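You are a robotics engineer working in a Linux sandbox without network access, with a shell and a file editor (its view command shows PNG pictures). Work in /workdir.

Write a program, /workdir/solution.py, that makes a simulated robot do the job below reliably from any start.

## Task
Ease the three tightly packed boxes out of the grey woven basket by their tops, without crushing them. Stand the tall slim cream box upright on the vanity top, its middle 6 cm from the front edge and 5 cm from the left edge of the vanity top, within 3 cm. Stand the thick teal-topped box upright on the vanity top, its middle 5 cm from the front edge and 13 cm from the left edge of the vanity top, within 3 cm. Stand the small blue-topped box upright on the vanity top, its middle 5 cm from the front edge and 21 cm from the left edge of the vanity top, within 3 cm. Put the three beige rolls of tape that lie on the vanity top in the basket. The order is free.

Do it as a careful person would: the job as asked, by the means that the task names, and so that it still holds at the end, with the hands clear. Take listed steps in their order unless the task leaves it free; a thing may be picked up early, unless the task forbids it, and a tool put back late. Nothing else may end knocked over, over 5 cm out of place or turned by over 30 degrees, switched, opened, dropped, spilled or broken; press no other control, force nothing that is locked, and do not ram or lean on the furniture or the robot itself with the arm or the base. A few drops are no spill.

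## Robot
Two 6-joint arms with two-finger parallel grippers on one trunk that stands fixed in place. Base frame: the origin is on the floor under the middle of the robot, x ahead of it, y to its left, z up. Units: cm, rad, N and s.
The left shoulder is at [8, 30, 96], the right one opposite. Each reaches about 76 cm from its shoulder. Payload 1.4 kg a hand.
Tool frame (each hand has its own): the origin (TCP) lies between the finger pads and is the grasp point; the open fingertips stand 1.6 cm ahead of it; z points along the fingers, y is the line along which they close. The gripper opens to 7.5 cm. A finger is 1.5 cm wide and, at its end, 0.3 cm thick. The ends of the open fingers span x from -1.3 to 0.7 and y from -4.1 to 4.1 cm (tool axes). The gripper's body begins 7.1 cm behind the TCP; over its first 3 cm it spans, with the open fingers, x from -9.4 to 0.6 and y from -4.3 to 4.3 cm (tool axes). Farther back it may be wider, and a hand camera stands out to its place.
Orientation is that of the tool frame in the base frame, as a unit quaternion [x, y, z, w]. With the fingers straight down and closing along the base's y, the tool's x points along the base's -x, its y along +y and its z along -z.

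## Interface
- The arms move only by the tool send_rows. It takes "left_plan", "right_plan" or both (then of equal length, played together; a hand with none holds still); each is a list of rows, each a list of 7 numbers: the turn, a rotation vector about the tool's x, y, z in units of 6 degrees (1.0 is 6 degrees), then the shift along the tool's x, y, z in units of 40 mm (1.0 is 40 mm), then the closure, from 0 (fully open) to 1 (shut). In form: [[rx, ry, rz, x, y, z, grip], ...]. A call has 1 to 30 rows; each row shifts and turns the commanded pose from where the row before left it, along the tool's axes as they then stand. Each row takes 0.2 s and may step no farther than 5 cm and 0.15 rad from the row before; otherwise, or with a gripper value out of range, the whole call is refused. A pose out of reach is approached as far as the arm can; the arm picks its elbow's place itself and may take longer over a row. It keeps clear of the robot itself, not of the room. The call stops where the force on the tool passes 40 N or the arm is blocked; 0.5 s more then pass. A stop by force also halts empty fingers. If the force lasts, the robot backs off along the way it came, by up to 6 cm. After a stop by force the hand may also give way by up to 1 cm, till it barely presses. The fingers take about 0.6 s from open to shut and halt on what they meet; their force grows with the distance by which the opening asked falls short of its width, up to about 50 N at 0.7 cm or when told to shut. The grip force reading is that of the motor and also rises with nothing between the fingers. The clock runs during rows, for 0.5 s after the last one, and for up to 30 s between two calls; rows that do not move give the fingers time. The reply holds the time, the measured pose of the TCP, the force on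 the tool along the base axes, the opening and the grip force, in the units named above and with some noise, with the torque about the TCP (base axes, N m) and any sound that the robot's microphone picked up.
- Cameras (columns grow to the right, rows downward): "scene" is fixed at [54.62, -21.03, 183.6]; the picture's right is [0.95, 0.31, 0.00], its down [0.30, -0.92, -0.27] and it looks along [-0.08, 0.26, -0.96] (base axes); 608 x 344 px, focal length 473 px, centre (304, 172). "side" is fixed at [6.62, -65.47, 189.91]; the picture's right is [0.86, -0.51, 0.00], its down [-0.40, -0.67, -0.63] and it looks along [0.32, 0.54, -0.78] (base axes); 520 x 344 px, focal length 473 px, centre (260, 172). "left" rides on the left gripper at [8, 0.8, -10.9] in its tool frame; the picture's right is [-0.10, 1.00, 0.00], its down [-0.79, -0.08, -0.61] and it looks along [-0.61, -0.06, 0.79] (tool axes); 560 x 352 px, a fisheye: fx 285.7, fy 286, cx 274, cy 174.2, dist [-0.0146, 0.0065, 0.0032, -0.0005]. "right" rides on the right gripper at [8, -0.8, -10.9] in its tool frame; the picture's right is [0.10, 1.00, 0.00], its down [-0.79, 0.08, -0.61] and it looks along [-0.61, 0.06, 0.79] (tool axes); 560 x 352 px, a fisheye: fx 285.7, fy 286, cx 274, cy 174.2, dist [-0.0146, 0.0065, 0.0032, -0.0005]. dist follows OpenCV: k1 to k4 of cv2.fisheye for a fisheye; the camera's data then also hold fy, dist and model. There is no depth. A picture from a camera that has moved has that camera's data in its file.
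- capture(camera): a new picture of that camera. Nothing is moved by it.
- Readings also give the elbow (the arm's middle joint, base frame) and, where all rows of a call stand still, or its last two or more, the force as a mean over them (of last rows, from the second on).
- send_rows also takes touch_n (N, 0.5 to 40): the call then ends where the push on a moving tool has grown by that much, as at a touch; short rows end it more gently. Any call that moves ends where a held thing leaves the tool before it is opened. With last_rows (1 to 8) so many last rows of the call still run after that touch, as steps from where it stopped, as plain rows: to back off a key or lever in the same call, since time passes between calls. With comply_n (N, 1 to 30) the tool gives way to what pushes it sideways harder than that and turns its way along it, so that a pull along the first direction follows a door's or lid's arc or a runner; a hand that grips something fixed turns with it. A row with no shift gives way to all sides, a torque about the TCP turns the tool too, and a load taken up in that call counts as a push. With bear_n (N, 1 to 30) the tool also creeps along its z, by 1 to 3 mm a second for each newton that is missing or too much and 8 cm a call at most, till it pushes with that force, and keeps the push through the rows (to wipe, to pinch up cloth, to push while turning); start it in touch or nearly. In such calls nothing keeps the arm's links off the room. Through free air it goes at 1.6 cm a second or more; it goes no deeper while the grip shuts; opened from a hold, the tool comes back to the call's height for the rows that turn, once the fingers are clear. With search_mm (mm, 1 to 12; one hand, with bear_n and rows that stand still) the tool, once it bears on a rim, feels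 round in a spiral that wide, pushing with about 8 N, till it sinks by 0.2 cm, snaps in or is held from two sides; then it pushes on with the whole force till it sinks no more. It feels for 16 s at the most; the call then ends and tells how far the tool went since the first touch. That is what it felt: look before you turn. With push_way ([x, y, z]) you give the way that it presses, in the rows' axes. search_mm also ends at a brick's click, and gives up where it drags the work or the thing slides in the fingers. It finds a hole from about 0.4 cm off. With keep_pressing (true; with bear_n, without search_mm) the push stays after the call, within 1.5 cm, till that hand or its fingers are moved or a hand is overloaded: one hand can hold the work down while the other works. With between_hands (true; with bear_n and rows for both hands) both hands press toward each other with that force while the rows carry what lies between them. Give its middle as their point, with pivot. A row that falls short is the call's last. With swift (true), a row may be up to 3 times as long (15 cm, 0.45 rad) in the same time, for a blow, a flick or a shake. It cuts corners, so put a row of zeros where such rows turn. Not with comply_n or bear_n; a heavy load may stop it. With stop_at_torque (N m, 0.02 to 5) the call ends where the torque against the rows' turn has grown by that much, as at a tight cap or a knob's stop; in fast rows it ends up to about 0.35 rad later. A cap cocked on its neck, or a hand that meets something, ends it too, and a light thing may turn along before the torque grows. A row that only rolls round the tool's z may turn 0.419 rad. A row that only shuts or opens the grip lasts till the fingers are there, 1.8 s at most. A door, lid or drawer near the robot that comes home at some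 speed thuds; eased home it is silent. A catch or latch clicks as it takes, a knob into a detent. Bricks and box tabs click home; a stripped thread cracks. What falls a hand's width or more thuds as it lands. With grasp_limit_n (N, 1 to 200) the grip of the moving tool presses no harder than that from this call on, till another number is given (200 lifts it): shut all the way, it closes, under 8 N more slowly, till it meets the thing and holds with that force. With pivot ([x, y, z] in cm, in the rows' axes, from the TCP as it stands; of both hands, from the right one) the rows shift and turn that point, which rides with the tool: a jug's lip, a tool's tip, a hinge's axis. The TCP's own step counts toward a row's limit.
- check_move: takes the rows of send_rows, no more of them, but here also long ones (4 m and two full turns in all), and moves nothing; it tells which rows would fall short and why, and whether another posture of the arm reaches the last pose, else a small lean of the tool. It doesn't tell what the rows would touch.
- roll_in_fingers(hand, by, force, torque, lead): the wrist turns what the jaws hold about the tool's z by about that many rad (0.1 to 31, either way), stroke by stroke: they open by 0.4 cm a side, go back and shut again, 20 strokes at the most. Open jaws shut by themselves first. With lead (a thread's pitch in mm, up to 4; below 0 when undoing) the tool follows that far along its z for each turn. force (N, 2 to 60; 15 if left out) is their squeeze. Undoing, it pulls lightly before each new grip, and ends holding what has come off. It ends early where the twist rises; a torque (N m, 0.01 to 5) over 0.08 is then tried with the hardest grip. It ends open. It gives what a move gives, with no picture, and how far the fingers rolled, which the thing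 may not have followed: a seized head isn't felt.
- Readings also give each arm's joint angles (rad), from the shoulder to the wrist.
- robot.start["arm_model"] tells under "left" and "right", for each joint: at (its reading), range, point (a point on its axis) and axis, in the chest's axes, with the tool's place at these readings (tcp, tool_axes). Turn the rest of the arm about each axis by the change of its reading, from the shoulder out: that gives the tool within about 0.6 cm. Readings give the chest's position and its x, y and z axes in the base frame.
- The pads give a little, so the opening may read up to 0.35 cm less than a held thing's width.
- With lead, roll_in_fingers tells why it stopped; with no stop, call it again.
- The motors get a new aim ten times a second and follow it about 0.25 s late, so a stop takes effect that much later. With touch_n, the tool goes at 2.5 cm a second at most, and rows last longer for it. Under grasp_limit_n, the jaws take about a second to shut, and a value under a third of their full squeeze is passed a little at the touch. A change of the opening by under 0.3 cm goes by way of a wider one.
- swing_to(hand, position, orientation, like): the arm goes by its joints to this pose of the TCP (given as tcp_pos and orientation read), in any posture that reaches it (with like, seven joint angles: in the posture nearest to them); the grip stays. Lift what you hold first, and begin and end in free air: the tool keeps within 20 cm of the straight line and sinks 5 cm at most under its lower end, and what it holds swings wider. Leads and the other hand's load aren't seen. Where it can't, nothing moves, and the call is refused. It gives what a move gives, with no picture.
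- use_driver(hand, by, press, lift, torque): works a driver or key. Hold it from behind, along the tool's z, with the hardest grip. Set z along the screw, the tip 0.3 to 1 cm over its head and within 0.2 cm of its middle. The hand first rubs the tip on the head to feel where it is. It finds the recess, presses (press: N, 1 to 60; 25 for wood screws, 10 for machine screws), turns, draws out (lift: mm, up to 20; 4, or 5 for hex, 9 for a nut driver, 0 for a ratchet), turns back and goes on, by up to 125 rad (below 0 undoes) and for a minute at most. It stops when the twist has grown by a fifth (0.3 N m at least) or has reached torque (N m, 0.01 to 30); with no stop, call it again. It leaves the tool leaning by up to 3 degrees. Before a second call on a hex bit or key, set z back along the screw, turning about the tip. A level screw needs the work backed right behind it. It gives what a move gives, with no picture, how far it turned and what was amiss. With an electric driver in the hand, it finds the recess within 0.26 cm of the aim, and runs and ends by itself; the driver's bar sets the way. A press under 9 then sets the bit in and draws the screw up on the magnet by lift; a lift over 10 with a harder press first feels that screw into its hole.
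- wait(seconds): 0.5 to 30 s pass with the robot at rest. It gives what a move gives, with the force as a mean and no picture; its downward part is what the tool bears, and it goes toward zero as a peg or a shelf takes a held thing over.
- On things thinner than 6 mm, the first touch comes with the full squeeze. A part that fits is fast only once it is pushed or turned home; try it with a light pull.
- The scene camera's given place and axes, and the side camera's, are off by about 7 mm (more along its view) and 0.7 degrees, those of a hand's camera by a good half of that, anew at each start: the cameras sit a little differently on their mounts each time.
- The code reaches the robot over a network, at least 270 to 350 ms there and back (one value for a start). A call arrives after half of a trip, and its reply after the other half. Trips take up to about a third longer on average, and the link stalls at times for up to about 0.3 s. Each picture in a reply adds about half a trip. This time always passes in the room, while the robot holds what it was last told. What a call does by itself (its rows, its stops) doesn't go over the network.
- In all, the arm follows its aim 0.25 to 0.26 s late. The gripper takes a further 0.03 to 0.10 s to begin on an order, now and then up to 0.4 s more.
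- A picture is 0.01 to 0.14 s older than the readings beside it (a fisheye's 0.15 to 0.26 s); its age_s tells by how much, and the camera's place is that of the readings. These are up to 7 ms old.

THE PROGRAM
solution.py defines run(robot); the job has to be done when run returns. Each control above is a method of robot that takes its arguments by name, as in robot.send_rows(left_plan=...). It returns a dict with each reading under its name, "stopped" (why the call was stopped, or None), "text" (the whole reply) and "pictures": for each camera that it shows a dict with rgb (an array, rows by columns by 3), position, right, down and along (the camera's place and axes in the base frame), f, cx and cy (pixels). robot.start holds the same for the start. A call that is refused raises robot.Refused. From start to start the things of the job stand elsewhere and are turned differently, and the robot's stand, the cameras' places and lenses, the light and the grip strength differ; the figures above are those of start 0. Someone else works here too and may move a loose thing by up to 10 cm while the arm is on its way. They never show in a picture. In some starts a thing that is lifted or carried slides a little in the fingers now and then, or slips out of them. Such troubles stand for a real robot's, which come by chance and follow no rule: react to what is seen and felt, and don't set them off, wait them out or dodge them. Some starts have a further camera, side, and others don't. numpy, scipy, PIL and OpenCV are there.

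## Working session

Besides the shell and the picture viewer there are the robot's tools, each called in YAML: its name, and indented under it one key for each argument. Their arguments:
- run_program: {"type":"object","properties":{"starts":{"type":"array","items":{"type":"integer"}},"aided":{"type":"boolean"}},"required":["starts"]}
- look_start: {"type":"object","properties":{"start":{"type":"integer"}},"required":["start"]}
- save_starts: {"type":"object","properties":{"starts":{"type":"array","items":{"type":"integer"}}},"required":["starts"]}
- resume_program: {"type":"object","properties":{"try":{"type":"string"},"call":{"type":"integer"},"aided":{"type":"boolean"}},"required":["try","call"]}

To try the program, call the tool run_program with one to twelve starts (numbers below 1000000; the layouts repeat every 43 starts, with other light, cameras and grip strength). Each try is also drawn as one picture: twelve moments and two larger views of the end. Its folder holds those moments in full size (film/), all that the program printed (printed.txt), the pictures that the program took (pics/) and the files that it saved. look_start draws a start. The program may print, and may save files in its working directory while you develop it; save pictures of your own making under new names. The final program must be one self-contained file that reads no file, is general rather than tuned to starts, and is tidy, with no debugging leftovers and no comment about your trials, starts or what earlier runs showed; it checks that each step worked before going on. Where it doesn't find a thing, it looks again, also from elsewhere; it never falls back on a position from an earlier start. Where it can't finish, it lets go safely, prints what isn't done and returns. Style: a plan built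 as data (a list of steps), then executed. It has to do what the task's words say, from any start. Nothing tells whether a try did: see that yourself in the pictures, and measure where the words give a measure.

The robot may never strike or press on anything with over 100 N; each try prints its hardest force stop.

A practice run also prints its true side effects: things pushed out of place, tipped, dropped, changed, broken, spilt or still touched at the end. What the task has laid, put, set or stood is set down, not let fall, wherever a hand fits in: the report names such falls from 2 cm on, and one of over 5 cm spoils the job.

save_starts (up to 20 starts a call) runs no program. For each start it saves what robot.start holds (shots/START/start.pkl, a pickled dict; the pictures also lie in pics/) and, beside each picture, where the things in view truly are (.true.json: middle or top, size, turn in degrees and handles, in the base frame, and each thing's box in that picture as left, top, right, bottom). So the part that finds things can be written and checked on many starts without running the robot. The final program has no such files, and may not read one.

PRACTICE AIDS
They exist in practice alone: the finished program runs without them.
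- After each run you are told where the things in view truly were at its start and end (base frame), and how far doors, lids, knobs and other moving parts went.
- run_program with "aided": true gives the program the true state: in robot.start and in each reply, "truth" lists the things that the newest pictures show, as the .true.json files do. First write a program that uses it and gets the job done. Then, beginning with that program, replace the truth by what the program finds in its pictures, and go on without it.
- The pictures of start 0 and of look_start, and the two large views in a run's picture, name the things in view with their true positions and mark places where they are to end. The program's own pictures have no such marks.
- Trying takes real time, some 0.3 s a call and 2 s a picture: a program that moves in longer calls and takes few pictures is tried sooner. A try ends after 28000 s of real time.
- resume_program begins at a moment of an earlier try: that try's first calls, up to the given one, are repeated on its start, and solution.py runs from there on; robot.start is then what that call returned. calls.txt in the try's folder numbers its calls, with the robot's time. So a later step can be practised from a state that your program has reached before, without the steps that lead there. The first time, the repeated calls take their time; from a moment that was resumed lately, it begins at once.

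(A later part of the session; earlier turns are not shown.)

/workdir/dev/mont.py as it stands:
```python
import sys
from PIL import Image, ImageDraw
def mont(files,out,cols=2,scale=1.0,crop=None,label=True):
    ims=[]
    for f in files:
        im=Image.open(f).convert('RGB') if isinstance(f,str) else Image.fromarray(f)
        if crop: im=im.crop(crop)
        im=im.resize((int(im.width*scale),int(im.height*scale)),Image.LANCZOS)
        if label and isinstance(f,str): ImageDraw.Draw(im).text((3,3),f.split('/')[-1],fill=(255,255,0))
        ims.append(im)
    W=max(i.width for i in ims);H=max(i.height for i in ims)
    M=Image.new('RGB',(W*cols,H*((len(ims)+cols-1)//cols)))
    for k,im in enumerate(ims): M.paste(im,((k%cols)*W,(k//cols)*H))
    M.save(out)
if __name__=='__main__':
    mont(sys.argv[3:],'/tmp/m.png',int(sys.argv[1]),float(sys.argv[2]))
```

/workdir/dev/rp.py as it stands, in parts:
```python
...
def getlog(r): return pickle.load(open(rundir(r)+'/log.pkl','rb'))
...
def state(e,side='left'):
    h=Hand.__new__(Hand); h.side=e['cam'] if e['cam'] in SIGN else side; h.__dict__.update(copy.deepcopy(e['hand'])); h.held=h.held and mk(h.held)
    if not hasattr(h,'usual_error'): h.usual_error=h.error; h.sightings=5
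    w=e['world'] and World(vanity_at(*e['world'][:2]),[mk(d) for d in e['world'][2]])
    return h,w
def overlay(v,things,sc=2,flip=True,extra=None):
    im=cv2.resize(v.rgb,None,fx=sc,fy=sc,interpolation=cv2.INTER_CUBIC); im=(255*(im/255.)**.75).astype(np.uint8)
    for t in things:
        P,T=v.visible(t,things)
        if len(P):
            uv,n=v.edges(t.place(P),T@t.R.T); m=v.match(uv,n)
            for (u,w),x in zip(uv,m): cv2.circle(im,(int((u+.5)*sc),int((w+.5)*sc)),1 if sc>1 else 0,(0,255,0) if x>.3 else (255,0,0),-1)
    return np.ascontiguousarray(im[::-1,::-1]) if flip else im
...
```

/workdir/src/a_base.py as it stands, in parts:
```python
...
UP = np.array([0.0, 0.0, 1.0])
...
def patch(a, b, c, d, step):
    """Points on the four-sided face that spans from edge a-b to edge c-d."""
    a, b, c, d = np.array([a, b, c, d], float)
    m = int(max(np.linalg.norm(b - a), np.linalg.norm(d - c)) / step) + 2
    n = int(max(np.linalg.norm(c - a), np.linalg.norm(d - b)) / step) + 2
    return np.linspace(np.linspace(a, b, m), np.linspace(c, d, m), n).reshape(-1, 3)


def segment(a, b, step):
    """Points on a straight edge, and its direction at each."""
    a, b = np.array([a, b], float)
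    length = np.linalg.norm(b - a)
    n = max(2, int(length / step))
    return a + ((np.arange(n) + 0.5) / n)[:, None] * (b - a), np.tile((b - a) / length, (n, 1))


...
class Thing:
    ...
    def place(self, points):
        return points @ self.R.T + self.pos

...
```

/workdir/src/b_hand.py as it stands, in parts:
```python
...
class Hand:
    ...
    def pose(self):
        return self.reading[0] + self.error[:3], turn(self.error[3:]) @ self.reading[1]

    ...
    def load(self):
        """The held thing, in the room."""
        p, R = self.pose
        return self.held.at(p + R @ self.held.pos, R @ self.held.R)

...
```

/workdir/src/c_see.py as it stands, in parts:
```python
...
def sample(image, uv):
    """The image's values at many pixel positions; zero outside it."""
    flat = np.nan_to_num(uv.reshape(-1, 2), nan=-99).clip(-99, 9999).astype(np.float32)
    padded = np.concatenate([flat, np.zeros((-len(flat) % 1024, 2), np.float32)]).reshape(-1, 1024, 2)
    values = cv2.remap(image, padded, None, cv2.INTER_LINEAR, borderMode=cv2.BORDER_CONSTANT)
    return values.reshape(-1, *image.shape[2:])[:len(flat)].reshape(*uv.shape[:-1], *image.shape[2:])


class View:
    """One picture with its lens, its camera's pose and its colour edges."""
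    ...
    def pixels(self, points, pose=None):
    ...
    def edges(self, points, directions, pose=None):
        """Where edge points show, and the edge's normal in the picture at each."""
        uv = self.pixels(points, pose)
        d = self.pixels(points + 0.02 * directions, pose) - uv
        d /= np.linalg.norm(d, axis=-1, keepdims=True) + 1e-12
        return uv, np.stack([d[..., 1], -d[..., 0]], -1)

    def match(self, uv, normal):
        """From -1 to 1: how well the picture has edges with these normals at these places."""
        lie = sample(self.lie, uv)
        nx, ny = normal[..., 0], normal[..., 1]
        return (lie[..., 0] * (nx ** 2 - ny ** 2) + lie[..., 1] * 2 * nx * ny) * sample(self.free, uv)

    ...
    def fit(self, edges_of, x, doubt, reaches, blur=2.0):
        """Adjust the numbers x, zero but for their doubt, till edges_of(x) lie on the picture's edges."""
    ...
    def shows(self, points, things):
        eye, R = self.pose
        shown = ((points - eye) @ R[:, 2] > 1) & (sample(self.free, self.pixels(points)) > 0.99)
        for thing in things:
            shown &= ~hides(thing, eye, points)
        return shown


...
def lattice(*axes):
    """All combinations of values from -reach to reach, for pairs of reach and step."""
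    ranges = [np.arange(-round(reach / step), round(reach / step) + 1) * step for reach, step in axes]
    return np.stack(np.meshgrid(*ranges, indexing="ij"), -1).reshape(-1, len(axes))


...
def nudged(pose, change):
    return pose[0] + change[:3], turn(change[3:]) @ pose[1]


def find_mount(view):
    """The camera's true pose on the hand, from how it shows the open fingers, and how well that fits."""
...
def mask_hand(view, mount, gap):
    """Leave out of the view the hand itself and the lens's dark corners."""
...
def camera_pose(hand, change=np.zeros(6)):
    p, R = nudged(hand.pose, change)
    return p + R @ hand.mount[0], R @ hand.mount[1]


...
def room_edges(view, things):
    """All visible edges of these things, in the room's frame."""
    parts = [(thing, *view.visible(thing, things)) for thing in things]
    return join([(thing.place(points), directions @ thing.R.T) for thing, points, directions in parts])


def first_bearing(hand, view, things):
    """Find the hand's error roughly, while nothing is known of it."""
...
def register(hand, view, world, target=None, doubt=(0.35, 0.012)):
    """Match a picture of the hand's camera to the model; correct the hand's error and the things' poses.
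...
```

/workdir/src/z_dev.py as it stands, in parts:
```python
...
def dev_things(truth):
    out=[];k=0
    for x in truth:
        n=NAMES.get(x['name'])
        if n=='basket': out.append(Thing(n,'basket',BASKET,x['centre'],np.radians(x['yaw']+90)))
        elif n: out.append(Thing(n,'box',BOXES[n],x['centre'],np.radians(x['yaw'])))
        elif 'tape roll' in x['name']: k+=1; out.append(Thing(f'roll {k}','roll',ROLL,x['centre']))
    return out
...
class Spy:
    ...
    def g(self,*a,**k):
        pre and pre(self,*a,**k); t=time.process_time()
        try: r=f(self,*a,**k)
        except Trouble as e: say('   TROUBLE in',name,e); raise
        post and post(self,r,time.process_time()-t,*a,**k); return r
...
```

run_program:
  starts: [12,18,4,7]
  aided: true

```text
start 12: the program ran to its end; ended at 103 s after 77 calls; force stops 0; side effects: none; picture: runs/013_start12/film.png
truly, at the start (base frame, cm): scent refill box middle [72.2, 1.2, 94.5], turned 0.0 degrees; vanity top left end top [71.0, 8.5, 85.0], turned -90.0 degrees; cotton buds box middle [72.2, 5.6, 92.8], turned 0.0 degrees; gauze box middle [72.2, -1.7, 90.3], turned 0.0 degrees; plaster tape roll middle [65.5, -7.5, 85.8], turned -90.0 degrees; woven basket middle [72.2, 2.5, 89.4], turned -90.0 degrees; plaster tape roll middle [59.7, -8.5, 85.8], turned -90.0 degrees; plaster tape roll middle [59.0, -16.2, 85.8], turned -180.0 degrees; hand brush middle [50.2, 48.2, 74.8], turned -90.0 degrees; dustpan middle [53.2, 48.2, 73.6], turned -90.0 degrees; candle glass middle [64.8, 35.8, 111.7], turned -90.0 degrees; first aid tin middle [61.2, 46.8, 111.1], turned -90.0 degrees; first aid tin lid middle [61.2, 46.8, 115.5], turned to -0.0 degrees (shut 0.0, open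 100.0); room spray bottle middle [65.4, 23.3, 117.9], turned -160.0 degrees
truly, at the end (base frame, cm): scent refill box middle [63.3, 14.1, 94.1], turned 1.0 degrees; vanity top left end top [71.0, 8.5, 85.0], turned -90.0 degrees; cotton buds box middle [72.3, 5.8, 92.8], turned 1.0 degrees; gauze box middle [72.0, -1.6, 90.3], turned 0.0 degrees; plaster tape roll middle [65.5, -7.5, 85.8], turned -90.0 degrees; woven basket middle [72.0, 2.6, 89.4], turned -90.0 degrees; plaster tape roll middle [59.7, -8.5, 85.8], turned -90.0 degrees; plaster tape roll middle [59.0, -16.2, 85.8], turned -180.0 degrees; room spray bottle middle [65.4, 23.3, 117.9], turned -160.0 degrees; spray trigger middle [64.5, 25.8, 123.8], turned to -0.0 degrees (shut 0.0, open 22.0); candle glass middle [64.8, 35.8, 111.7], turned -90.0 degrees; toothbrush middle [102.5, 8.7, 94.6], turned -129.0 degrees; toothbrush middle [103.4, 12.7, 94.4], turned 88.0 degrees; soap dispenser pump middle [104.2, -6.0, 102.9], slid to -0.0 (shut 0.0, open 1.4); toothbrush middle [104.8, 8.5, 94.6], turned -59.0 degrees; toothbrush cup middle [103.8, 10.0, 90.8], turned -90.0 degrees
truly, parts that move: first aid tin lid turns from 0 (shut) to 100 (open) degrees: -0 at the start, -0 to -0 on the way, -0 at the end; spray trigger turns from 0 (shut) to 22 (open) degrees: -0 at the start, -0 to -0 on the way, -0 at the end; soap dispenser pump slides from 0 (shut) to 14 (open) mm: -0 at the start, -0 to -0 on the way, -0 at the end; heater stop valve turns from 0 (shut) to 90 (open) degrees: 90 at the start, 90 to 90 on the way, 90 at the end; green purge knob turns from 0 (shut) to 90 (open) degrees: 0 at the start, 0 to 0 on the way, 0 at the end
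not done: stand_box ['teal', 4.7, 12.0, 0] a move was stopped: stopped in row 7 (left hand): the held thing left the tool; the commanded pose is now the measured one

start 18: the program ran to its end; ended at 15 s after 9 calls; force stops 0; side effects: none; picture: runs/013_start18/film.png
truly, at the start (base frame, cm): scent refill box middle [72.2, 12.7, 94.5], turned 0.0 degrees; vanity top left end top [71.0, 18.5, 85.0], turned -90.0 degrees; cotton buds box middle [72.2, 17.1, 92.8], turned 0.0 degrees; gauze box middle [72.2, 9.8, 90.3], turned 0.0 degrees; plaster tape roll middle [65.5, 4.0, 85.8], turned -90.0 degrees; woven basket middle [72.2, 14.0, 89.4], turned -90.0 degrees; plaster tape roll middle [59.7, 3.0, 85.8], turned -90.0 degrees; plaster tape roll middle [60.9, -3.9, 85.8], turned -1.0 degrees; hand cream sachet middle [70.0, -55.0, 85.2], turned -90.0 degrees; squeezed toothpaste tube middle [61.9, -64.0, 85.9], turned -90.0 degrees; hand brush middle [50.2, 58.2, 74.8], turned -90.0 degrees; dustpan middle [53.2, 58.2, 73.6], turned -90.0 degrees; candle glass middle [64.8, 45.8, 111.7], turned -90.0 degrees; room spray bottle middle [65.4, 33.3, 117.9], turned -160.0 degrees; squeezed toothpaste tube cap middle [68.8, -64.0, 86.7], turned -90.0 degrees
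truly, at the end (base frame, cm): scent refill box middle [72.2, 12.7, 94.5], turned 0.0 degrees; vanity top left end top [71.0, 18.5, 85.0], turned -90.0 degrees; cotton buds box middle [72.2, 17.1, 92.8], turned 0.0 degrees; gauze box middle [72.2, 9.8, 90.3], turned 0.0 degrees; plaster tape roll middle [65.5, 4.0, 85.8], turned -90.0 degrees; woven basket middle [72.2, 14.0, 89.4], turned -90.0 degrees; plaster tape roll middle [59.7, 3.0, 85.8], turned -90.0 degrees; plaster tape roll middle [60.9, -3.9, 85.8], turned -1.0 degrees; room spray bottle middle [65.4, 33.3, 117.9], turned -160.0 degrees; spray trigger middle [64.5, 35.8, 123.8], turned to -0.0 degrees (shut 0.0, open 22.0); candle glass middle [64.8, 45.8, 111.7], turned -90.0 degrees; toothbrush middle [102.5, 20.2, 94.6], turned -129.0 degrees; soap dispenser pump middle [104.2, 4.0, 102.9], slid to -0.0 (shut 0.0, open 1.4); toothbrush middle [103.4, 24.2, 94.4], turned 88.0 degrees; toothbrush middle [104.8, 20.0, 94.6], turned -59.0 degrees; toothbrush cup middle [103.8, 21.5, 90.8], turned -90.0 degrees
truly, parts that move: spray trigger turns from 0 (shut) to 22 (open) degrees: -0 at the start, -0 to -0 on the way, -0 at the end; soap dispenser pump slides from 0 (shut) to 14 (open) mm: -0 at the start, -0 to -0 on the way, -0 at the end
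not done: stand_box ['cream', 6.0, 5.1, 6] the cream is not where it was

start 4: the program ran to its end; ended at 99 s after 66 calls; force stops 0; side effects: felt basket was pushed out of place; picture: runs/013_start4/film.png
truly, at the start (base frame, cm): scent refill box middle [62.2, 6.2, 94.5], turned 0.0 degrees; vanity top left end top [61.0, 13.5, 85.0], turned -90.0 degrees; cotton buds box middle [62.2, 10.6, 92.8], turned 0.0 degrees; gauze box middle [62.2, 3.3, 90.3], turned 0.0 degrees; plaster tape roll middle [55.5, -2.5, 85.8], turned -90.0 degrees; woven basket middle [62.2, 7.5, 89.4], turned -90.0 degrees; plaster tape roll middle [49.7, -3.5, 85.8], turned -90.0 degrees; plaster tape roll middle [50.9, -10.7, 85.8], turned -179.0 degrees; hand brush middle [40.2, 53.2, 74.8], turned -90.0 degrees; dustpan middle [43.2, 53.2, 73.6], turned -90.0 degrees; hand cream sachet middle [60.0, -60.0, 85.2], turned -90.0 degrees; squeezed toothpaste tube middle [51.9, -69.0, 85.9], turned -90.0 degrees; candle glass middle [54.8, 40.8, 111.7], turned -90.0 degrees; squeezed toothpaste tube cap middle [58.8, -69.0, 86.7], turned -90.0 degrees; first aid tin middle [51.2, 51.8, 111.1], turned -90.0 degrees
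truly, at the end (base frame, cm): scent refill box middle [53.1, 19.8, 94.1], turned 6.0 degrees; cotton buds box middle [52.3, 12.3, 92.8], turned 0.0 degrees; gauze box middle [51.9, 4.9, 90.3], turned 0.0 degrees; plaster tape roll middle [55.5, -2.5, 85.8], turned -90.0 degrees; woven basket middle [51.9, 9.1, 89.4], turned -90.0 degrees; plaster tape roll middle [49.7, -3.5, 85.8], turned -90.0 degrees; plaster tape roll middle [50.9, -10.7, 85.8], turned -179.0 degrees; room spray bottle middle [55.4, 28.3, 117.9], turned -160.0 degrees; toothbrush middle [92.5, 13.7, 94.6], turned -129.0 degrees; soap dispenser pump middle [94.2, -1.0, 102.9], slid to -0.0 (shut 0.0, open 1.4); worn soap middle [89.1, -13.5, 88.3], turned -78.0 degrees; soap dispenser middle [95.3, -0.8, 92.5], turned -82.0 degrees; toothbrush middle [93.4, 17.7, 94.4], turned 88.0 degrees; toothbrush middle [94.8, 13.5, 94.6], turned -59.0 degrees; candle glass middle [54.8, 40.8, 111.7], turned -90.0 degrees; squeezed toothpaste tube middle [51.9, -69.0, 85.9], turned -90.0 degrees
truly, parts that move: first aid tin lid turns from 0 (shut) to 100 (open) degrees: -0 at the start, -0 to -0 on the way, -0 at the end; spray trigger turns from 0 (shut) to 22 (open) degrees: -0 at the start, -0 to -0 on the way, -0 at the end; soap dispenser pump slides from 0 (shut) to 14 (open) mm: -0 at the start, -0 to -0 on the way, -0 at the end
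not done: stand_box ['blue', 4.6, 19.8, 0] the blue is not where it was

start 7: the program ran to its end; ended at 249 s after 162 calls; force stops 0; side effects: none; picture: runs/013_start7/film.png
truly, at the start (base frame, cm): scent refill box middle [62.2, 6.2, 94.5], turned 0.0 degrees; vanity top left end top [61.0, 13.5, 85.0], turned -90.0 degrees; cotton buds box middle [62.2, 10.6, 92.8], turned 0.0 degrees; gauze box middle [62.2, 3.3, 90.3], turned 0.0 degrees; plaster tape roll middle [55.5, -2.5, 85.8], turned -90.0 degrees; woven basket middle [62.2, 7.5, 89.4], turned -90.0 degrees; plaster tape roll middle [49.7, -3.5, 85.8], turned -90.0 degrees; plaster tape roll middle [49.1, -11.3, 85.8], turned -175.0 degrees; hand brush middle [40.2, 53.2, 74.8], turned -90.0 degrees; dustpan middle [43.2, 53.2, 73.6], turned -90.0 degrees; hand cream sachet middle [60.0, -60.0, 85.2], turned -90.0 degrees; squeezed toothpaste tube middle [51.9, -69.0, 85.9], turned -90.0 degrees; candle glass middle [54.8, 40.8, 111.7], turned -90.0 degrees; squeezed toothpaste tube cap middle [58.8, -69.0, 86.7], turned -90.0 degrees; first aid tin middle [51.2, 51.8, 111.1], turned -90.0 degrees
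truly, at the end (base frame, cm): scent refill box middle [52.7, 19.9, 94.1], turned 7.0 degrees; vanity top left end top [61.0, 13.5, 85.0], turned -90.0 degrees; cotton buds box middle [51.8, 12.8, 92.4], turned 1.0 degrees; gauze box middle [51.7, 4.9, 89.9], turned 0.0 degrees; plaster tape roll middle [64.5, 7.5, 88.7], turned -69.0 degrees; woven basket middle [62.0, 7.6, 89.4], turned -89.0 degrees; plaster tape roll middle [64.0, 7.6, 87.1], turned -54.0 degrees; plaster tape roll middle [60.2, 5.4, 86.2], turned -149.0 degrees; room spray bottle middle [55.4, 28.3, 117.9], turned -160.0 degrees; spray trigger middle [54.5, 30.8, 123.8], turned to -0.0 degrees (shut 0.0, open 22.0); squeezed toothpaste tube middle [51.9, -69.0, 85.9], turned -90.0 degrees; candle glass middle [54.8, 40.8, 111.7], turned -90.0 degrees; squeezed toothpaste tube cap middle [58.8, -69.0, 86.7], turned -90.0 degrees
truly, parts that move: first aid tin lid turns from 0 (shut) to 100 (open) degrees: -0 at the start, -0 to -0 on the way, -0 at the end; spray trigger turns from 0 (shut) to 22 (open) degrees: -0 at the start, -0 to -0 on the way, -0 at the end; soap dispenser pump slides from 0 (shut) to 14 (open) mm: -0 at the start, -0 to -0 on the way, -0 at the end; basin tap lever turns from 0 (shut) to 25 (open) degrees: -0 at the start, -0 to -0 on the way, -0 at the end; left vanity door turns from 0 (shut) to 88 (open) degrees: 0 at the start, 0 to 0 on the way, 0 at the end; basin tap heat collar turns from 45 (shut) to -45 (open) degrees: 0 at the start, 0 to 0 on the way, 0 at the end
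```

```bash
cd /workdir/runs; for s in 12 18 4; do echo "#### $s"; cut -c1-190 013_start$s/log.txt; done
```

```text
#### 12
== prepare t0
== stand_box cream 6.0 5.1 6 t7
  plan_box (90, -0.7, 3.0) 0.1s
  look#1 t17 at [66.1 0.7 104.3] err [0.3 0.1 -1.2] [0.6 1.3 1.5]  cm:0.57 tl:0.63
  look#2 t19 at [68.3 1.4 103.3] err [0.2 0.0 -1.0] [0.4 1.5 1.5]  cm:0.60 tl:0.66 be:0.20
  look#3 t24 at [70.0 1.4 100.8] err [0.3 0.3 -1.3] [0.2 1.5 1.3]  cm:0.58 tl:0.70 be:0.47 bt:0.54
  look#4 t29 at [69.9 1.1 101.6] err [0.2 0.1 -1.3] [0.4 1.7 1.0]  cm:0.57 tl:0.66 be:0.54 bt:0.42
    move [69.9 1.2 101.3] left [0.03 -0.23 0.41] gap 4.29 {'speed': 1.0}
  look#5 t34 at [69.9 1.3 101.4] err [0.3 0.3 -1.2] [0.2 1.6 1.1]  cm:0.58 tl:0.68 be:0.51 bt:0.53
  take cream gap 2.93
    move [69.8 1.3 102.6] left [0.05 -0.07 0.94] gap 2.93 {'speed': 0.8}
      ~cream [72.2, 1.1, 105.6] 0.0 0
  look#6 t43 at [69.8 1.3 112.3] err [0.3 0.3 -1.2] [0.2 1.6 1.1] 
    move [69.8 1.3 111.9] left [0.04 0.21 -0.48] gap 2.93 {'speed': 1.0}
      ~cream [62.7, 14.3, 96.3] 5.0 1
  look#7 t55 at [60.2 14.3 103.2] err [0.1 0.1 -1.0] [0.1 1.3 1.1]  tl:0.71 be:0.58 bt:0.42
    move [60.5 14.6 100.5] left [-0.00 0.16 -0.43] gap 2.93 {'speed': 0.4, 'free': False}
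    move [60.5 14.6 100.1] left [-0.11 0.06 -0.83] gap 2.93 {'speed': 0.4, 'free': False}
    move [56.8 14.2 104.9] left [0.01 0.03 -0.53] gap 3.91 {'speed': 1.0}
      ~cream [63.3, 14.1, 94.1] 1.0 0
  look#8 t67 at [56.9 14.4 105.5] err [0.2 0.3 -1.0] [0.2 1.4 1.3]  tl:0.61[0.0 0.3] be:0.45 cm:0.53[-0.2 0.4]
== stand_box teal 4.7 12.0 0 t67
  plan_box (81, 0.5, 3.0) 0.2s
    move [67.4 5.9 102.1] left [-0.06 -0.15 -0.49] gap 3.91 {'speed': 2.5}
  look#9 t78 at [67.5 6.2 102.0] err [0.3 0.5 -1.1] [0.3 1.9 1.7]  tl:0.69[-0.1 0.4] be:0.66[0.3 0.3] bt:0.45[0.3 0.2] cm:0.73[-0.3 0.2]
  look#10 t81 at [69.3 6.0 100.0] err [0.2 0.6 -1.1] [0.2 1.3 1.6]  tl:0.62[-0.0 0.3] be:0.69[0.4 0.2] bt:0.53[0.3 0.2] cm:0.75[-0.3 0.3]
  look#11 t84 at [71.2 6.2 98.0] err [0.2 0.7 -1.2] [0.3 1.4 1.3]  tl:0.65[0.0 0.3] be:0.59[0.4 0.0] bt:0.54 cm:0.71[-0.3 0.2]
    move [71.3 6.0 98.2] left [-0.17 0.08 -0.45] gap 6.61 {'speed': 1.0}
    move [71.3 6.0 98.2] left [0.09 -0.07 0.65] gap 6.61 {'speed': 1.0}
  look#12 t89 at [71.3 5.7 98.1] err [0.2 0.5 -1.3] [0.2 1.6 1.3]  tl:0.60 be:0.57[0.4 0.0] bt:0.55 cm:0.74[-0.3 0.3]
  look#13 t94 at [71.3 5.8 98.1] err [0.2 0.6 -1.4] [0.4 1.6 1.3]  tl:0.69[0.1 0.3] be:0.53[0.4 0.0] bt:0.59[0.1 0.3] cm:0.72
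  take teal gap 5.34
    move [71.3 5.7 99.1] left [0.17 -0.05 1.10] gap 5.34 {'speed': 0.8}
   STOP time_s: 101.7
left_tcp_pos: [71.06, 5.15, 104.76]
left_orientation: [0.0, 0.75, -0.008, 0.662]
left_ft_force: [2.6, -1.1, 1.6]
left_torque: [0.02, 0.17, -0.04]
left_finger_gap: 3.78
left_grasp_force: 0.1
left_joint angles: [0.464, 0.88, 0.0, 0.953, -0.124, 2.018, 0.072]
left_elbow: [26.0, 20.0, 112.
   TROUBLE in move a move was stopped: stopped in row 7 (left hand): the held thing left the tool; the commanded pose is now the measured one
   TROUBLE in stand_box a move was stopped: stopped in row 7 (left hand): the held thing left the tool; the commanded pose is now the measured one
  look#15 t102 at [71.4 5.7 103.6] err [0.3 0.5 -1.1] [0.3 1.7 1.5]  be:0.69[0.4 0.2] cm:0.77
end t 101.7
#### 18
== prepare t0
== stand_box cream 6.0 5.1 6 t7
  plan_box (75, 0.5, 3.0) 0.4s
  look#1 t13 at [67.5 12.6 105.5] err [0.2 0.6 -1.2] [3.2 4.7 -0.6]  cm:0.00 tl:0.00
   TROUBLE in stand_box the cream is not where it was
  look#3 t13 at [67.5 12.6 105.5] err [0.2 0.6 -1.2] [3.2 4.7 -0.6]  cm:0.00 tl:0.00
end t 12.6
#### 4
== prepare t0
== stand_box cream 6.0 5.1 6 t7
  plan_box (66, 0.5, 3.0) 0.6s
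  look#1 t13 at [57.6 5.9 105.1] err [0.0 0.2 -1.1] [2.6 1.3 -0.0]  cm:0.54 tl:0.58
  look#2 t15 at [59.7 6.3 103.7] err [-0.0 0.1 -1.1] [2.5 0.2 -0.2]  cm:0.55 tl:0.77 be:0.55
  look#3 t18 at [61.7 6.2 101.9] err [0.1 0.1 -1.1] [2.4 1.2 0.1]  cm:0.69 tl:0.75 be:0.61
  take cream gap 2.95
    move [61.8 6.2 107.3] left [0.07 0.01 0.60] gap 2.93 {'speed': 0.8}
      ~cream [62.1, 6.1, 104.7] 0.0 1
  look#4 t26 at [61.8 6.1 112.2] err [0.1 0.1 -1.1] [2.4 1.2 0.1] 
    move [61.8 6.2 112.6] left [-0.15 -0.09 0.60] gap 2.93 {'speed': 1.0}
    move [61.8 6.2 112.6] left [0.28 0.10 -0.43] gap 2.93 {'speed': 1.0}
    move [61.8 6.2 112.6] left [-0.10 -0.11 -0.47] gap 2.93 {'speed': 1.0}
      ~cream [52.5, 19.7, 95.8] 6.0 1
  look#5 t39 at [52.2 19.9 103.2] err [-0.0 0.1 -1.0] [2.1 1.3 -0.0]  tl:0.72 be:0.57[-0.1 0.3] bt:0.41
    move [52.3 19.8 100.8] left [-0.23 0.06 -0.69] gap 2.93 {'speed': 0.4, 'free': False}
      ~cream [53.1, 19.8, 94.1] 6.0 0
  look#6 t48 at [48.7 19.5 105.7] err [0.1 0.2 -1.1] [2.3 1.4 0.1]  tl:0.64 be:0.53 bt:0.38[0.2 0.3] cm:0.48
== stand_box teal 4.7 12.0 0 t48
  plan_box (66, 0.5, 3.0) 0.6s
  look#7 t55 at [57.9 10.8 102.4] err [0.2 0.4 -1.2] [2.4 1.7 0.1]  tl:0.69 be:0.63 bt:0.47 cm:0.70
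  look#8 t58 at [59.6 10.6 100.2] err [0.2 0.4 -1.2] [2.3 1.5 0.0]  tl:0.72 be:0.67 bt:0.53 cm:0.74
  look#9 t63 at [61.5 10.7 98.4] err [0.2 0.5 -1.2] [2.2 1.5 0.1]  tl:0.73 be:0.65 bt:0.61 cm:0.71
  take teal gap 5.33
    move [61.6 10.8 99.8] left [0.19 -0.19 1.08] gap 5.33 {'speed': 0.8}
    move [61.6 10.8 103.8] left [0.15 -0.21 0.58] gap 5.3 {'speed': 0.8}
      ~teal [62.0, 10.6, 100.8] 0.0 1
      ~blue [61.8, 3.5, 90.3] 0.0 0
      ~basket [61.9, 7.7, 89.4] -90.0 0
  look#10 t72 at [61.4 10.8 109.1] err [0.2 0.3 -1.2] [2.2 1.5 -0.0]  cm:0.59
    move [50.8 12.9 100.1] left [-0.11 0.24 -0.74] gap 5.3 {'speed': 1.2}
      ~teal [51.4, 12.5, 92.8] 0.0 0
      ~blue [50.8, 5.0, 90.3] -1.0 0
      ~basket [50.9, 9.2, 89.4] -91.0 0
  look#11 t79 at [50.7 12.6 100.9] err [-0.0 0.2 -1.1] [2.3 1.4 0.0]  be:-0.01[11.3 -1.6] r1:-0.04 bt:0.39[9.8 -2.5] cm:0.59
    move [50.8 12.9 99.1] left [-0.58 0.29 -1.69] gap 5.3 {'speed': 1.0}
    move [50.8 12.9 99.1] left [-0.58 0.33 -1.64] gap 5.3 {'speed': 1.0}
    move [50.8 12.9 99.1] left [-0.57 0.29 -1.58] gap 5.3 {'speed': 1.0}
    move [50.8 12.9 99.1] left [-0.57 0.32 -1.53] gap 5.3 {'speed': 1.0}
    move [50.8 12.9 98.1] left [-0.78 0.34 -2.41] gap 5.3 {'speed': 0.4, 'free': False}
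      ~teal [52.3, 12.3, 92.8] 0.0 0
      ~blue [51.9, 4.9, 90.3] 0.0 0
      ~basket [51.9, 9.1, 89.4] -90.0 0
  look#12 t91 at [47.9 12.8 104.8] err [0.1 0.4 -1.4] [2.3 0.9 0.1]  be:0.06[10.2 -1.5] bt:0.33[8.8 -1.4] cm:0.42 tl:0.50[0.4 0.0]
== stand_box blue 4.6 19.8 0 t91
  plan_box (60, 0.5, 1.1) 0.6s
  look#13 t97 at [57.8 3.5 99.6] err [0.1 0.4 -1.4] [2.3 0.9 0.1]  be:0.00[10.2 -1.5] bt:0.00[8.8 -1.4] tl:0.00[0.4 0.0]
   TROUBLE in stand_box the blue is not where it was
  look#15 t97 at [57.8 3.5 99.6] err [0.1 0.4 -1.4] [2.3 0.9 0.1]  be:0.00[10.2 -1.5] bt:0.00[8.8 -1.4] tl:0.00[0.4 0.0]
end t 97.2
```

```bash
cd /workdir; python dev/rp.py 013_start18 0 1 2 3 2>&1 | tail -3; cp /tmp/m.png /tmp/a.png; python dev/rp.py 013_start4 9 10 11 12; cp /tmp/m.png /tmp/b.png
```

```text
    return p + R @ hand.mount[0], R @ hand.mount[1]
                   ~~~~~~~~~~^^^
TypeError: 'NoneType' object is not subscriptable
```

```bash
cd /workdir; cat > /tmp/t2.py <<'E'
import sys; sys.path[:0]=['/workdir/dev']
from rp import *
Lg=getlog('013_start18'); ims=[]
e=Lg[0]; h,w=state(e); v=View(e['pic']); h.mount,fit=find_mount(v); mask_hand(v,h.mount,h.gap); print(fit, h.mount[0])
print(first_bearing(h,v,list(w.things.values())),h.error); print(register(h,v,w,doubt=(1,.04)),h.error)
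ims.append(overlay(v,[w.vanity]+list(w.things.values()),1.5))
e=Lg[1]; h,w=state(e); v=View(e['pic']); mask_hand(v,h.mount,h.gap); v.pose=camera_pose(h); print(h.error,h.usual_error); ims.append(overlay(v,[w.vanity]+list(w.things.values()),1.5))
mont(ims,'/tmp/a.png',2)
E
python /tmp/t2.py
```

```text
0.8454890128566791 [  8.17   0.51 -11.24]
0.6381535116399076 [-0.22  0.22 -1.11  0.07  0.08  0.  ]
{'cream': np.float64(0.6681974813593533), 'teal': np.float64(0.5970818086352907), 'blue': np.float64(0.5879592452429909), 'roll 1': np.float64(0.6466848077665267), 'basket': np.float64(0.5106646931760307), 'roll 2': np.float64(0.6741030771417305), 'roll 3': np.float64(0.6242596763339752), 'vanity': np.float64(0.4819456000767173)} [ 0.25  0.61 -1.21  0.06  0.08 -0.01]
[ 0.25  0.61 -1.21  0.06  0.08 -0.01] [ 0.25  0.61 -1.21  0.06  0.08 -0.01]
```

View /tmp/a.png

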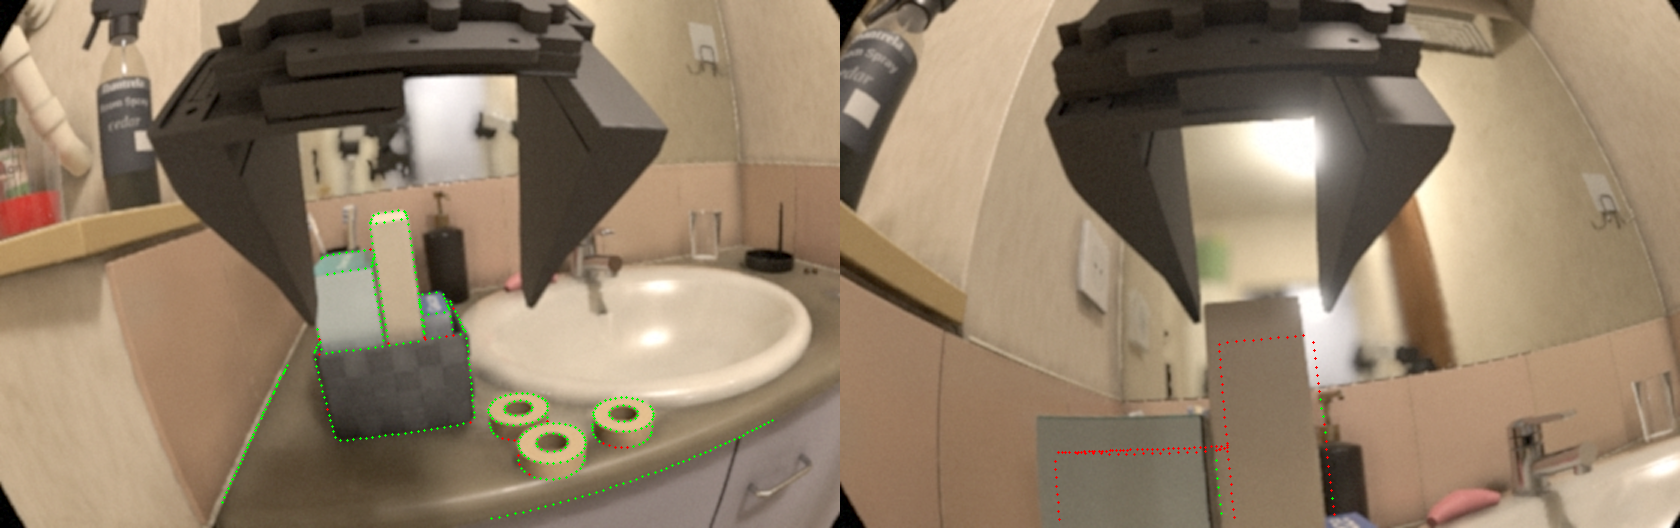

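View /tmp/b.png

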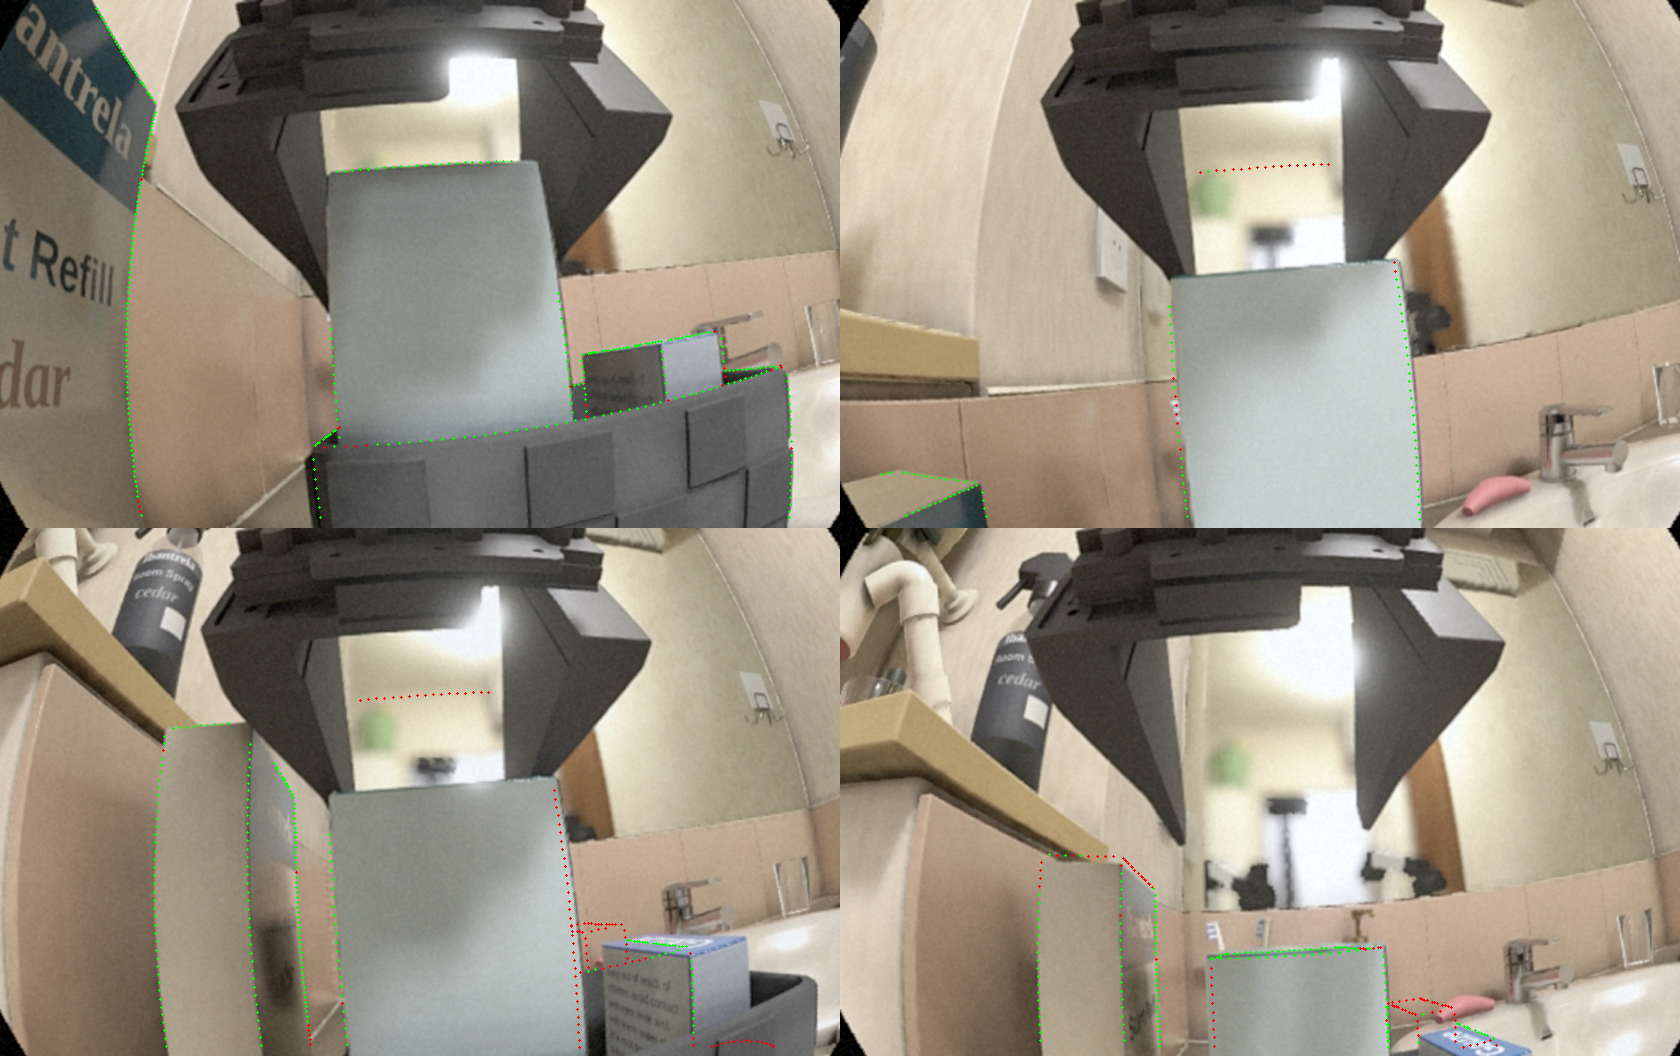

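```bash
cd /workdir; cat > /tmp/t3.py <<'E'
import sys; sys.path[:0]=['/workdir/dev']
from rp import *
import json
def shot(s):
    d=pickle.load(open(f'/workdir/shots/{s}/start.pkl','rb'))
    t=json.load(open(f'/workdir/shots/{s}/pics/000_scene.true.json'))['things']
    v=[x for x in t if 'vanity' in x['name']][0]['top']
    return d,t,v[0]-14,v[1]+11.5
if __name__=='__main__':
  ims=[]
  for s in range(0,60,4):
    d,t,F,L=shot(s); v=View(d['pictures']['scene'])
    u=v.pixels(np.array([F+10,L-20,88.])).astype(int)
    im=np.pad(v.rgb,((200,200),(200,200),(0,0)))[u[1]+200-110:u[1]+200+110,u[0]+200-130:u[0]+200+130]
    ims.append(cv2.resize(im,None,fx=1.4,fy=1.4,interpolation=cv2.INTER_CUBIC))
  mont(ims,'/tmp/m.png',5)
  P=np.array([np.r_[View(shot(s)[0]['pictures']['scene']).pose[0]-[shot(s)[2],shot(s)[3],0],shot(s)[0]['pictures']['scene']['f']] for s in range(60)])
  print(P.min(0),P.max(0)); print(sum('side' in shot(s)[0]['pictures'] for s in range(60)))
E
python /tmp/t3.py; sed -n '1,/^if __name__/p' /tmp/t3.py | head -8 | tail -6 >> dev/rp_extra.txt
```

```text
[-30.92 -61.48 176.41 382.  ] [ 24.98  -9.38 220.31 472.6 ]
58
```

View /tmp/m.png

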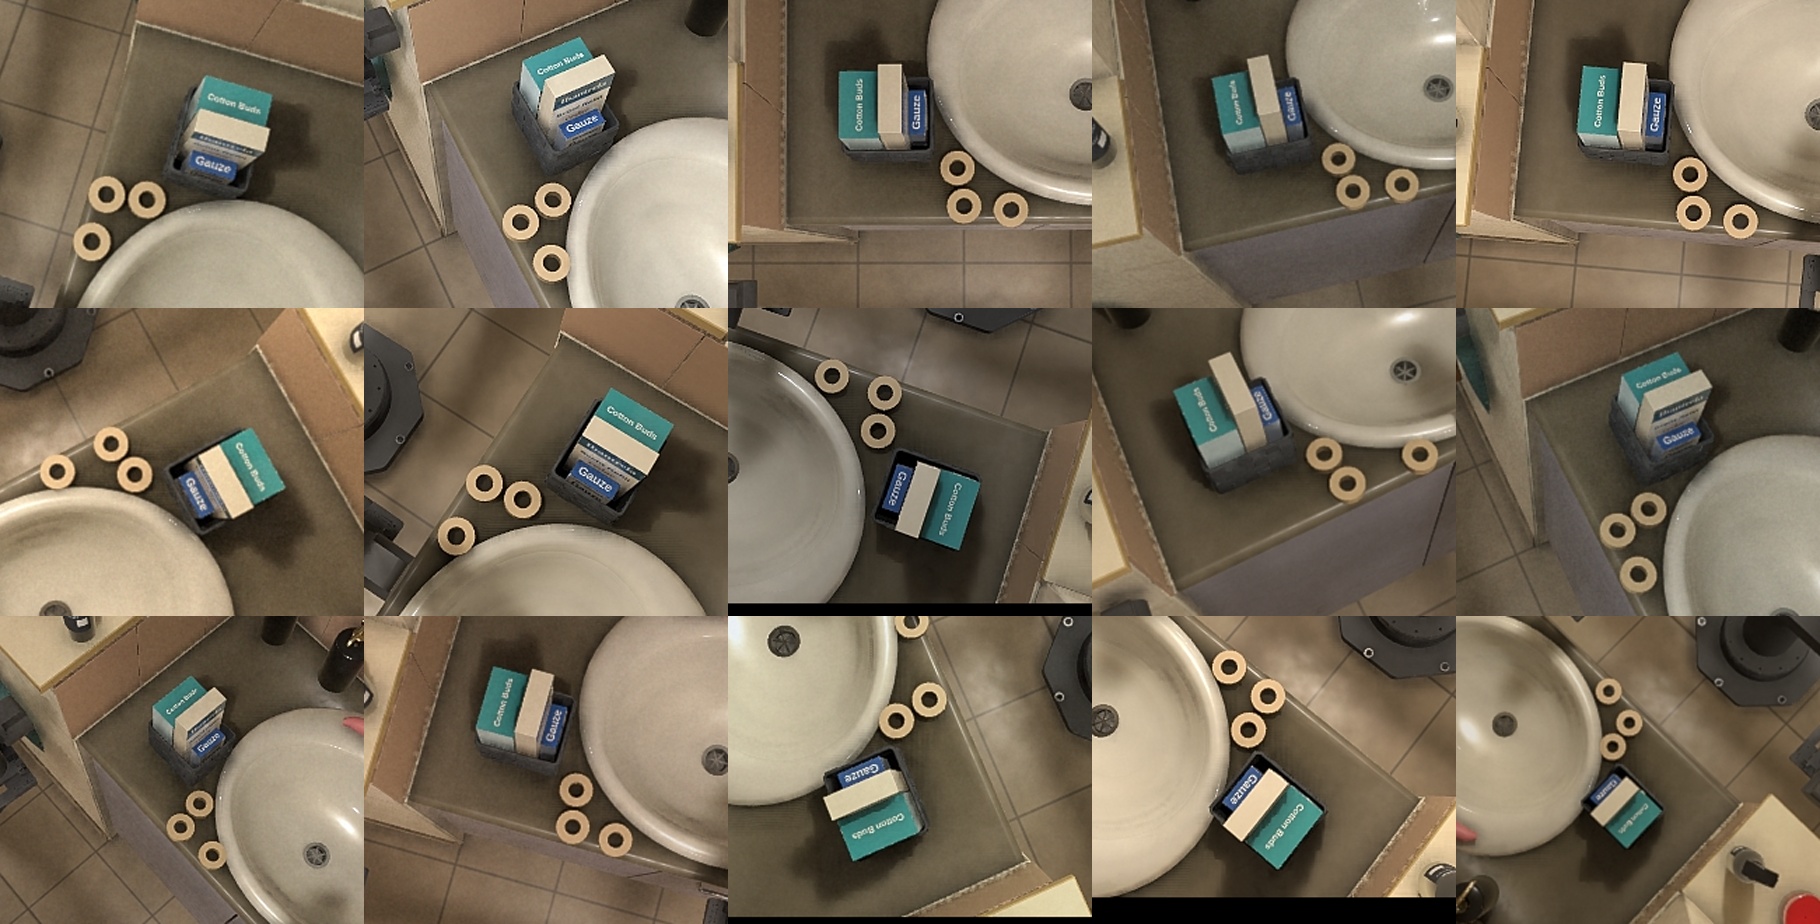

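```bash
cd /workdir; rm dev/rp_extra.txt; cat >> dev/rp.py <<'E'
import json
def shot(s):
    d=pickle.load(open(f'/workdir/shots/{s}/start.pkl','rb'))
    t=json.load(open(f'/workdir/shots/{s}/pics/000_scene.true.json'))['things']
    v=[x for x in t if 'vanity' in x['name']][0]['top']
    return d,t,v[0]-14,v[1]+11.5
def truecam(v,things):
    P,T=room_edges(v,things); n=v.edges(P,T)[1]; g=np.c_[lattice((4,.2),(4,.2)),np.zeros(41*41)]
    x=np.r_[g[v.match(v.pixels(P-g[:,None]),n).mean(1).argmax()],0,0,0]
    x,_=v.fit(lambda x:v.edges(P,T,nudged(v.pose,x)),x,[1,1,1.5,.012,.012,.012],(3,2,2,1.5),1.0); v.pose=nudged(v.pose,x); return x
E
cat > /tmp/t4.py <<'E'
import sys; sys.path[:0]=['/workdir/dev']
from rp import *
C={};X=[]
for s in range(60):
    d,t,F,L=shot(s); th=dev_things(t); 
    for cam in ('scene','side'):
        if cam not in d['pictures']: continue
        v=View(d['pictures'][cam]); x=truecam(v,th); X.append(x); rgb=v.rgb.astype(np.float32)
        def col(P,others):
            ok=v.shows(P,others)
            return np.median(sample(rgb,v.pixels(P[ok])),0) if ok.sum()>5 else None
        def add(k,c):
            if c is not None: C.setdefault((k,cam),[]).append(np.r_[np.log(c[1]+3),np.log((c[0]+3)/(c[1]+3)),np.log((c[2]+3)/(c[1]+3))])
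        for o in th:
            oth=[q for q in th if q is not o]
            if o.kind=='box': add(o.name,col(o.place(np.c_[lattice((o.half[0]-.5,.4),(o.half[1]-.5,.3))@np.eye(2),]@np.eye(2,3)+o.half[2]*UP),oth))
            if o.kind=='roll':
                a=np.linspace(0,6.28,30); add('roll',col(o.place(np.c_[1.9*np.cos(a),1.9*np.sin(a),.8+0*a]),oth)); add('hole',col(o.place(np.c_[.4*np.cos(a),.4*np.sin(a),.8+0*a]),oth))
            if o.kind=='basket':
                P=np.concatenate([segment([-5,sy*6.2,4.4],[5,sy*6.2,4.4],.4)[0] for sy in(1,-1)]+[segment([sx*5.1,-6,4.4],[sx*5.1,6,4.4],.4)[0] for sx in(1,-1)]); add('basket',col(o.place(P),oth))
        add('top',col(patch([F+3,L-3,85],[F+3,L-20,85],[F+8,L-3,85],[F+8,L-20,85],1),th))
        add('basin',col(patch([F+15,L-40,80],[F+15,L-55,80],[F+30,L-40,80],[F+30,L-55,80],1),th))
        add('all',np.median(rgb.reshape(-1,3),0))
for k,a in C.items(): a=np.array(a); print(k,len(a),'mean',a.mean(0),'min',a.min(0),'max',a.max(0))
print(np.array(X).std(0)*[1,1,1,57,57,57],np.abs(X).max(0)*[1,1,1,57,57,57])
E
python /tmp/t4.py
```

```text
('cream', 'scene') 60 mean [ 5.24  0.09 -0.18] min [ 4.94  0.03 -0.23] max [ 5.51  0.18 -0.12]
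('teal', 'scene') 60 mean [ 4.86 -0.68 -0.06] min [ 4.51 -0.82 -0.12] max [ 5.12 -0.6   0.01]
('blue', 'scene') 60 mean [ 4.7  -0.13  0.18] min [ 4.42 -0.27  0.04] max [5.01 0.01 0.31]
('roll', 'scene') 180 mean [ 5.12  0.17 -0.3 ] min [ 4.79  0.11 -0.37] max [ 5.42  0.27 -0.22]
('hole', 'scene') 180 mean [ 3.79  0.15 -0.3 ] min [ 3.26  0.05 -0.49] max [ 4.21  0.29 -0.16]
('basket', 'scene') 60 mean [ 4.08  0.03 -0.08] min [ 3.64 -0.04 -0.14] max [4.39 0.13 0.01]
('top', 'scene') 60 mean [ 4.45  0.13 -0.27] min [ 4.16  0.06 -0.32] max [ 4.76  0.23 -0.19]
('basin', 'scene') 60 mean [ 5.15  0.07 -0.15] min [ 4.85  0.01 -0.2 ] max [ 5.43  0.15 -0.09]
('all', 'scene') 60 mean [ 4.64  0.15 -0.2 ] min [ 4.3   0.09 -0.26] max [ 4.91  0.24 -0.11]
('cream', 'side') 58 mean [ 5.21  0.1  -0.19] min [ 4.98  0.02 -0.25] max [ 5.52  0.17 -0.09]
('teal', 'side') 58 mean [ 4.85 -0.63 -0.07] min [ 4.62 -0.81 -0.16] max [ 5.19 -0.36  0.03]
('blue', 'side') 55 mean [ 4.68 -0.11  0.17] min [ 4.4  -0.26  0.03] max [4.97 0.03 0.32]
('roll', 'side') 174 mean [ 5.08  0.18 -0.31] min [ 3.68  0.03 -0.39] max [ 5.44  0.25 -0.05]
('hole', 'side') 174 mean [ 3.75  0.2  -0.36] min [ 3.18  0.03 -0.63] max [ 5.41  0.37 -0.05]
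('basket', 'side') 58 mean [ 4.04  0.06 -0.11] min [ 3.63 -0.08 -0.27] max [ 4.35  0.17 -0.  ]
('top', 'side') 58 mean [ 4.42  0.14 -0.28] min [ 4.13  0.07 -0.36] max [ 4.8   0.22 -0.17]
('basin', 'side') 53 mean [ 5.09  0.08 -0.16] min [ 4.84  0.02 -0.23] max [ 5.31  0.15 -0.08]
('all', 'side') 58 mean [ 4.65  0.18 -0.23] min [ 4.41  0.11 -0.28] max [ 5.02  0.25 -0.14]
[0.36 0.35 0.6  0.31 0.24 0.31] [1.33 1.05 1.76 0.99 0.81 1.03]
```

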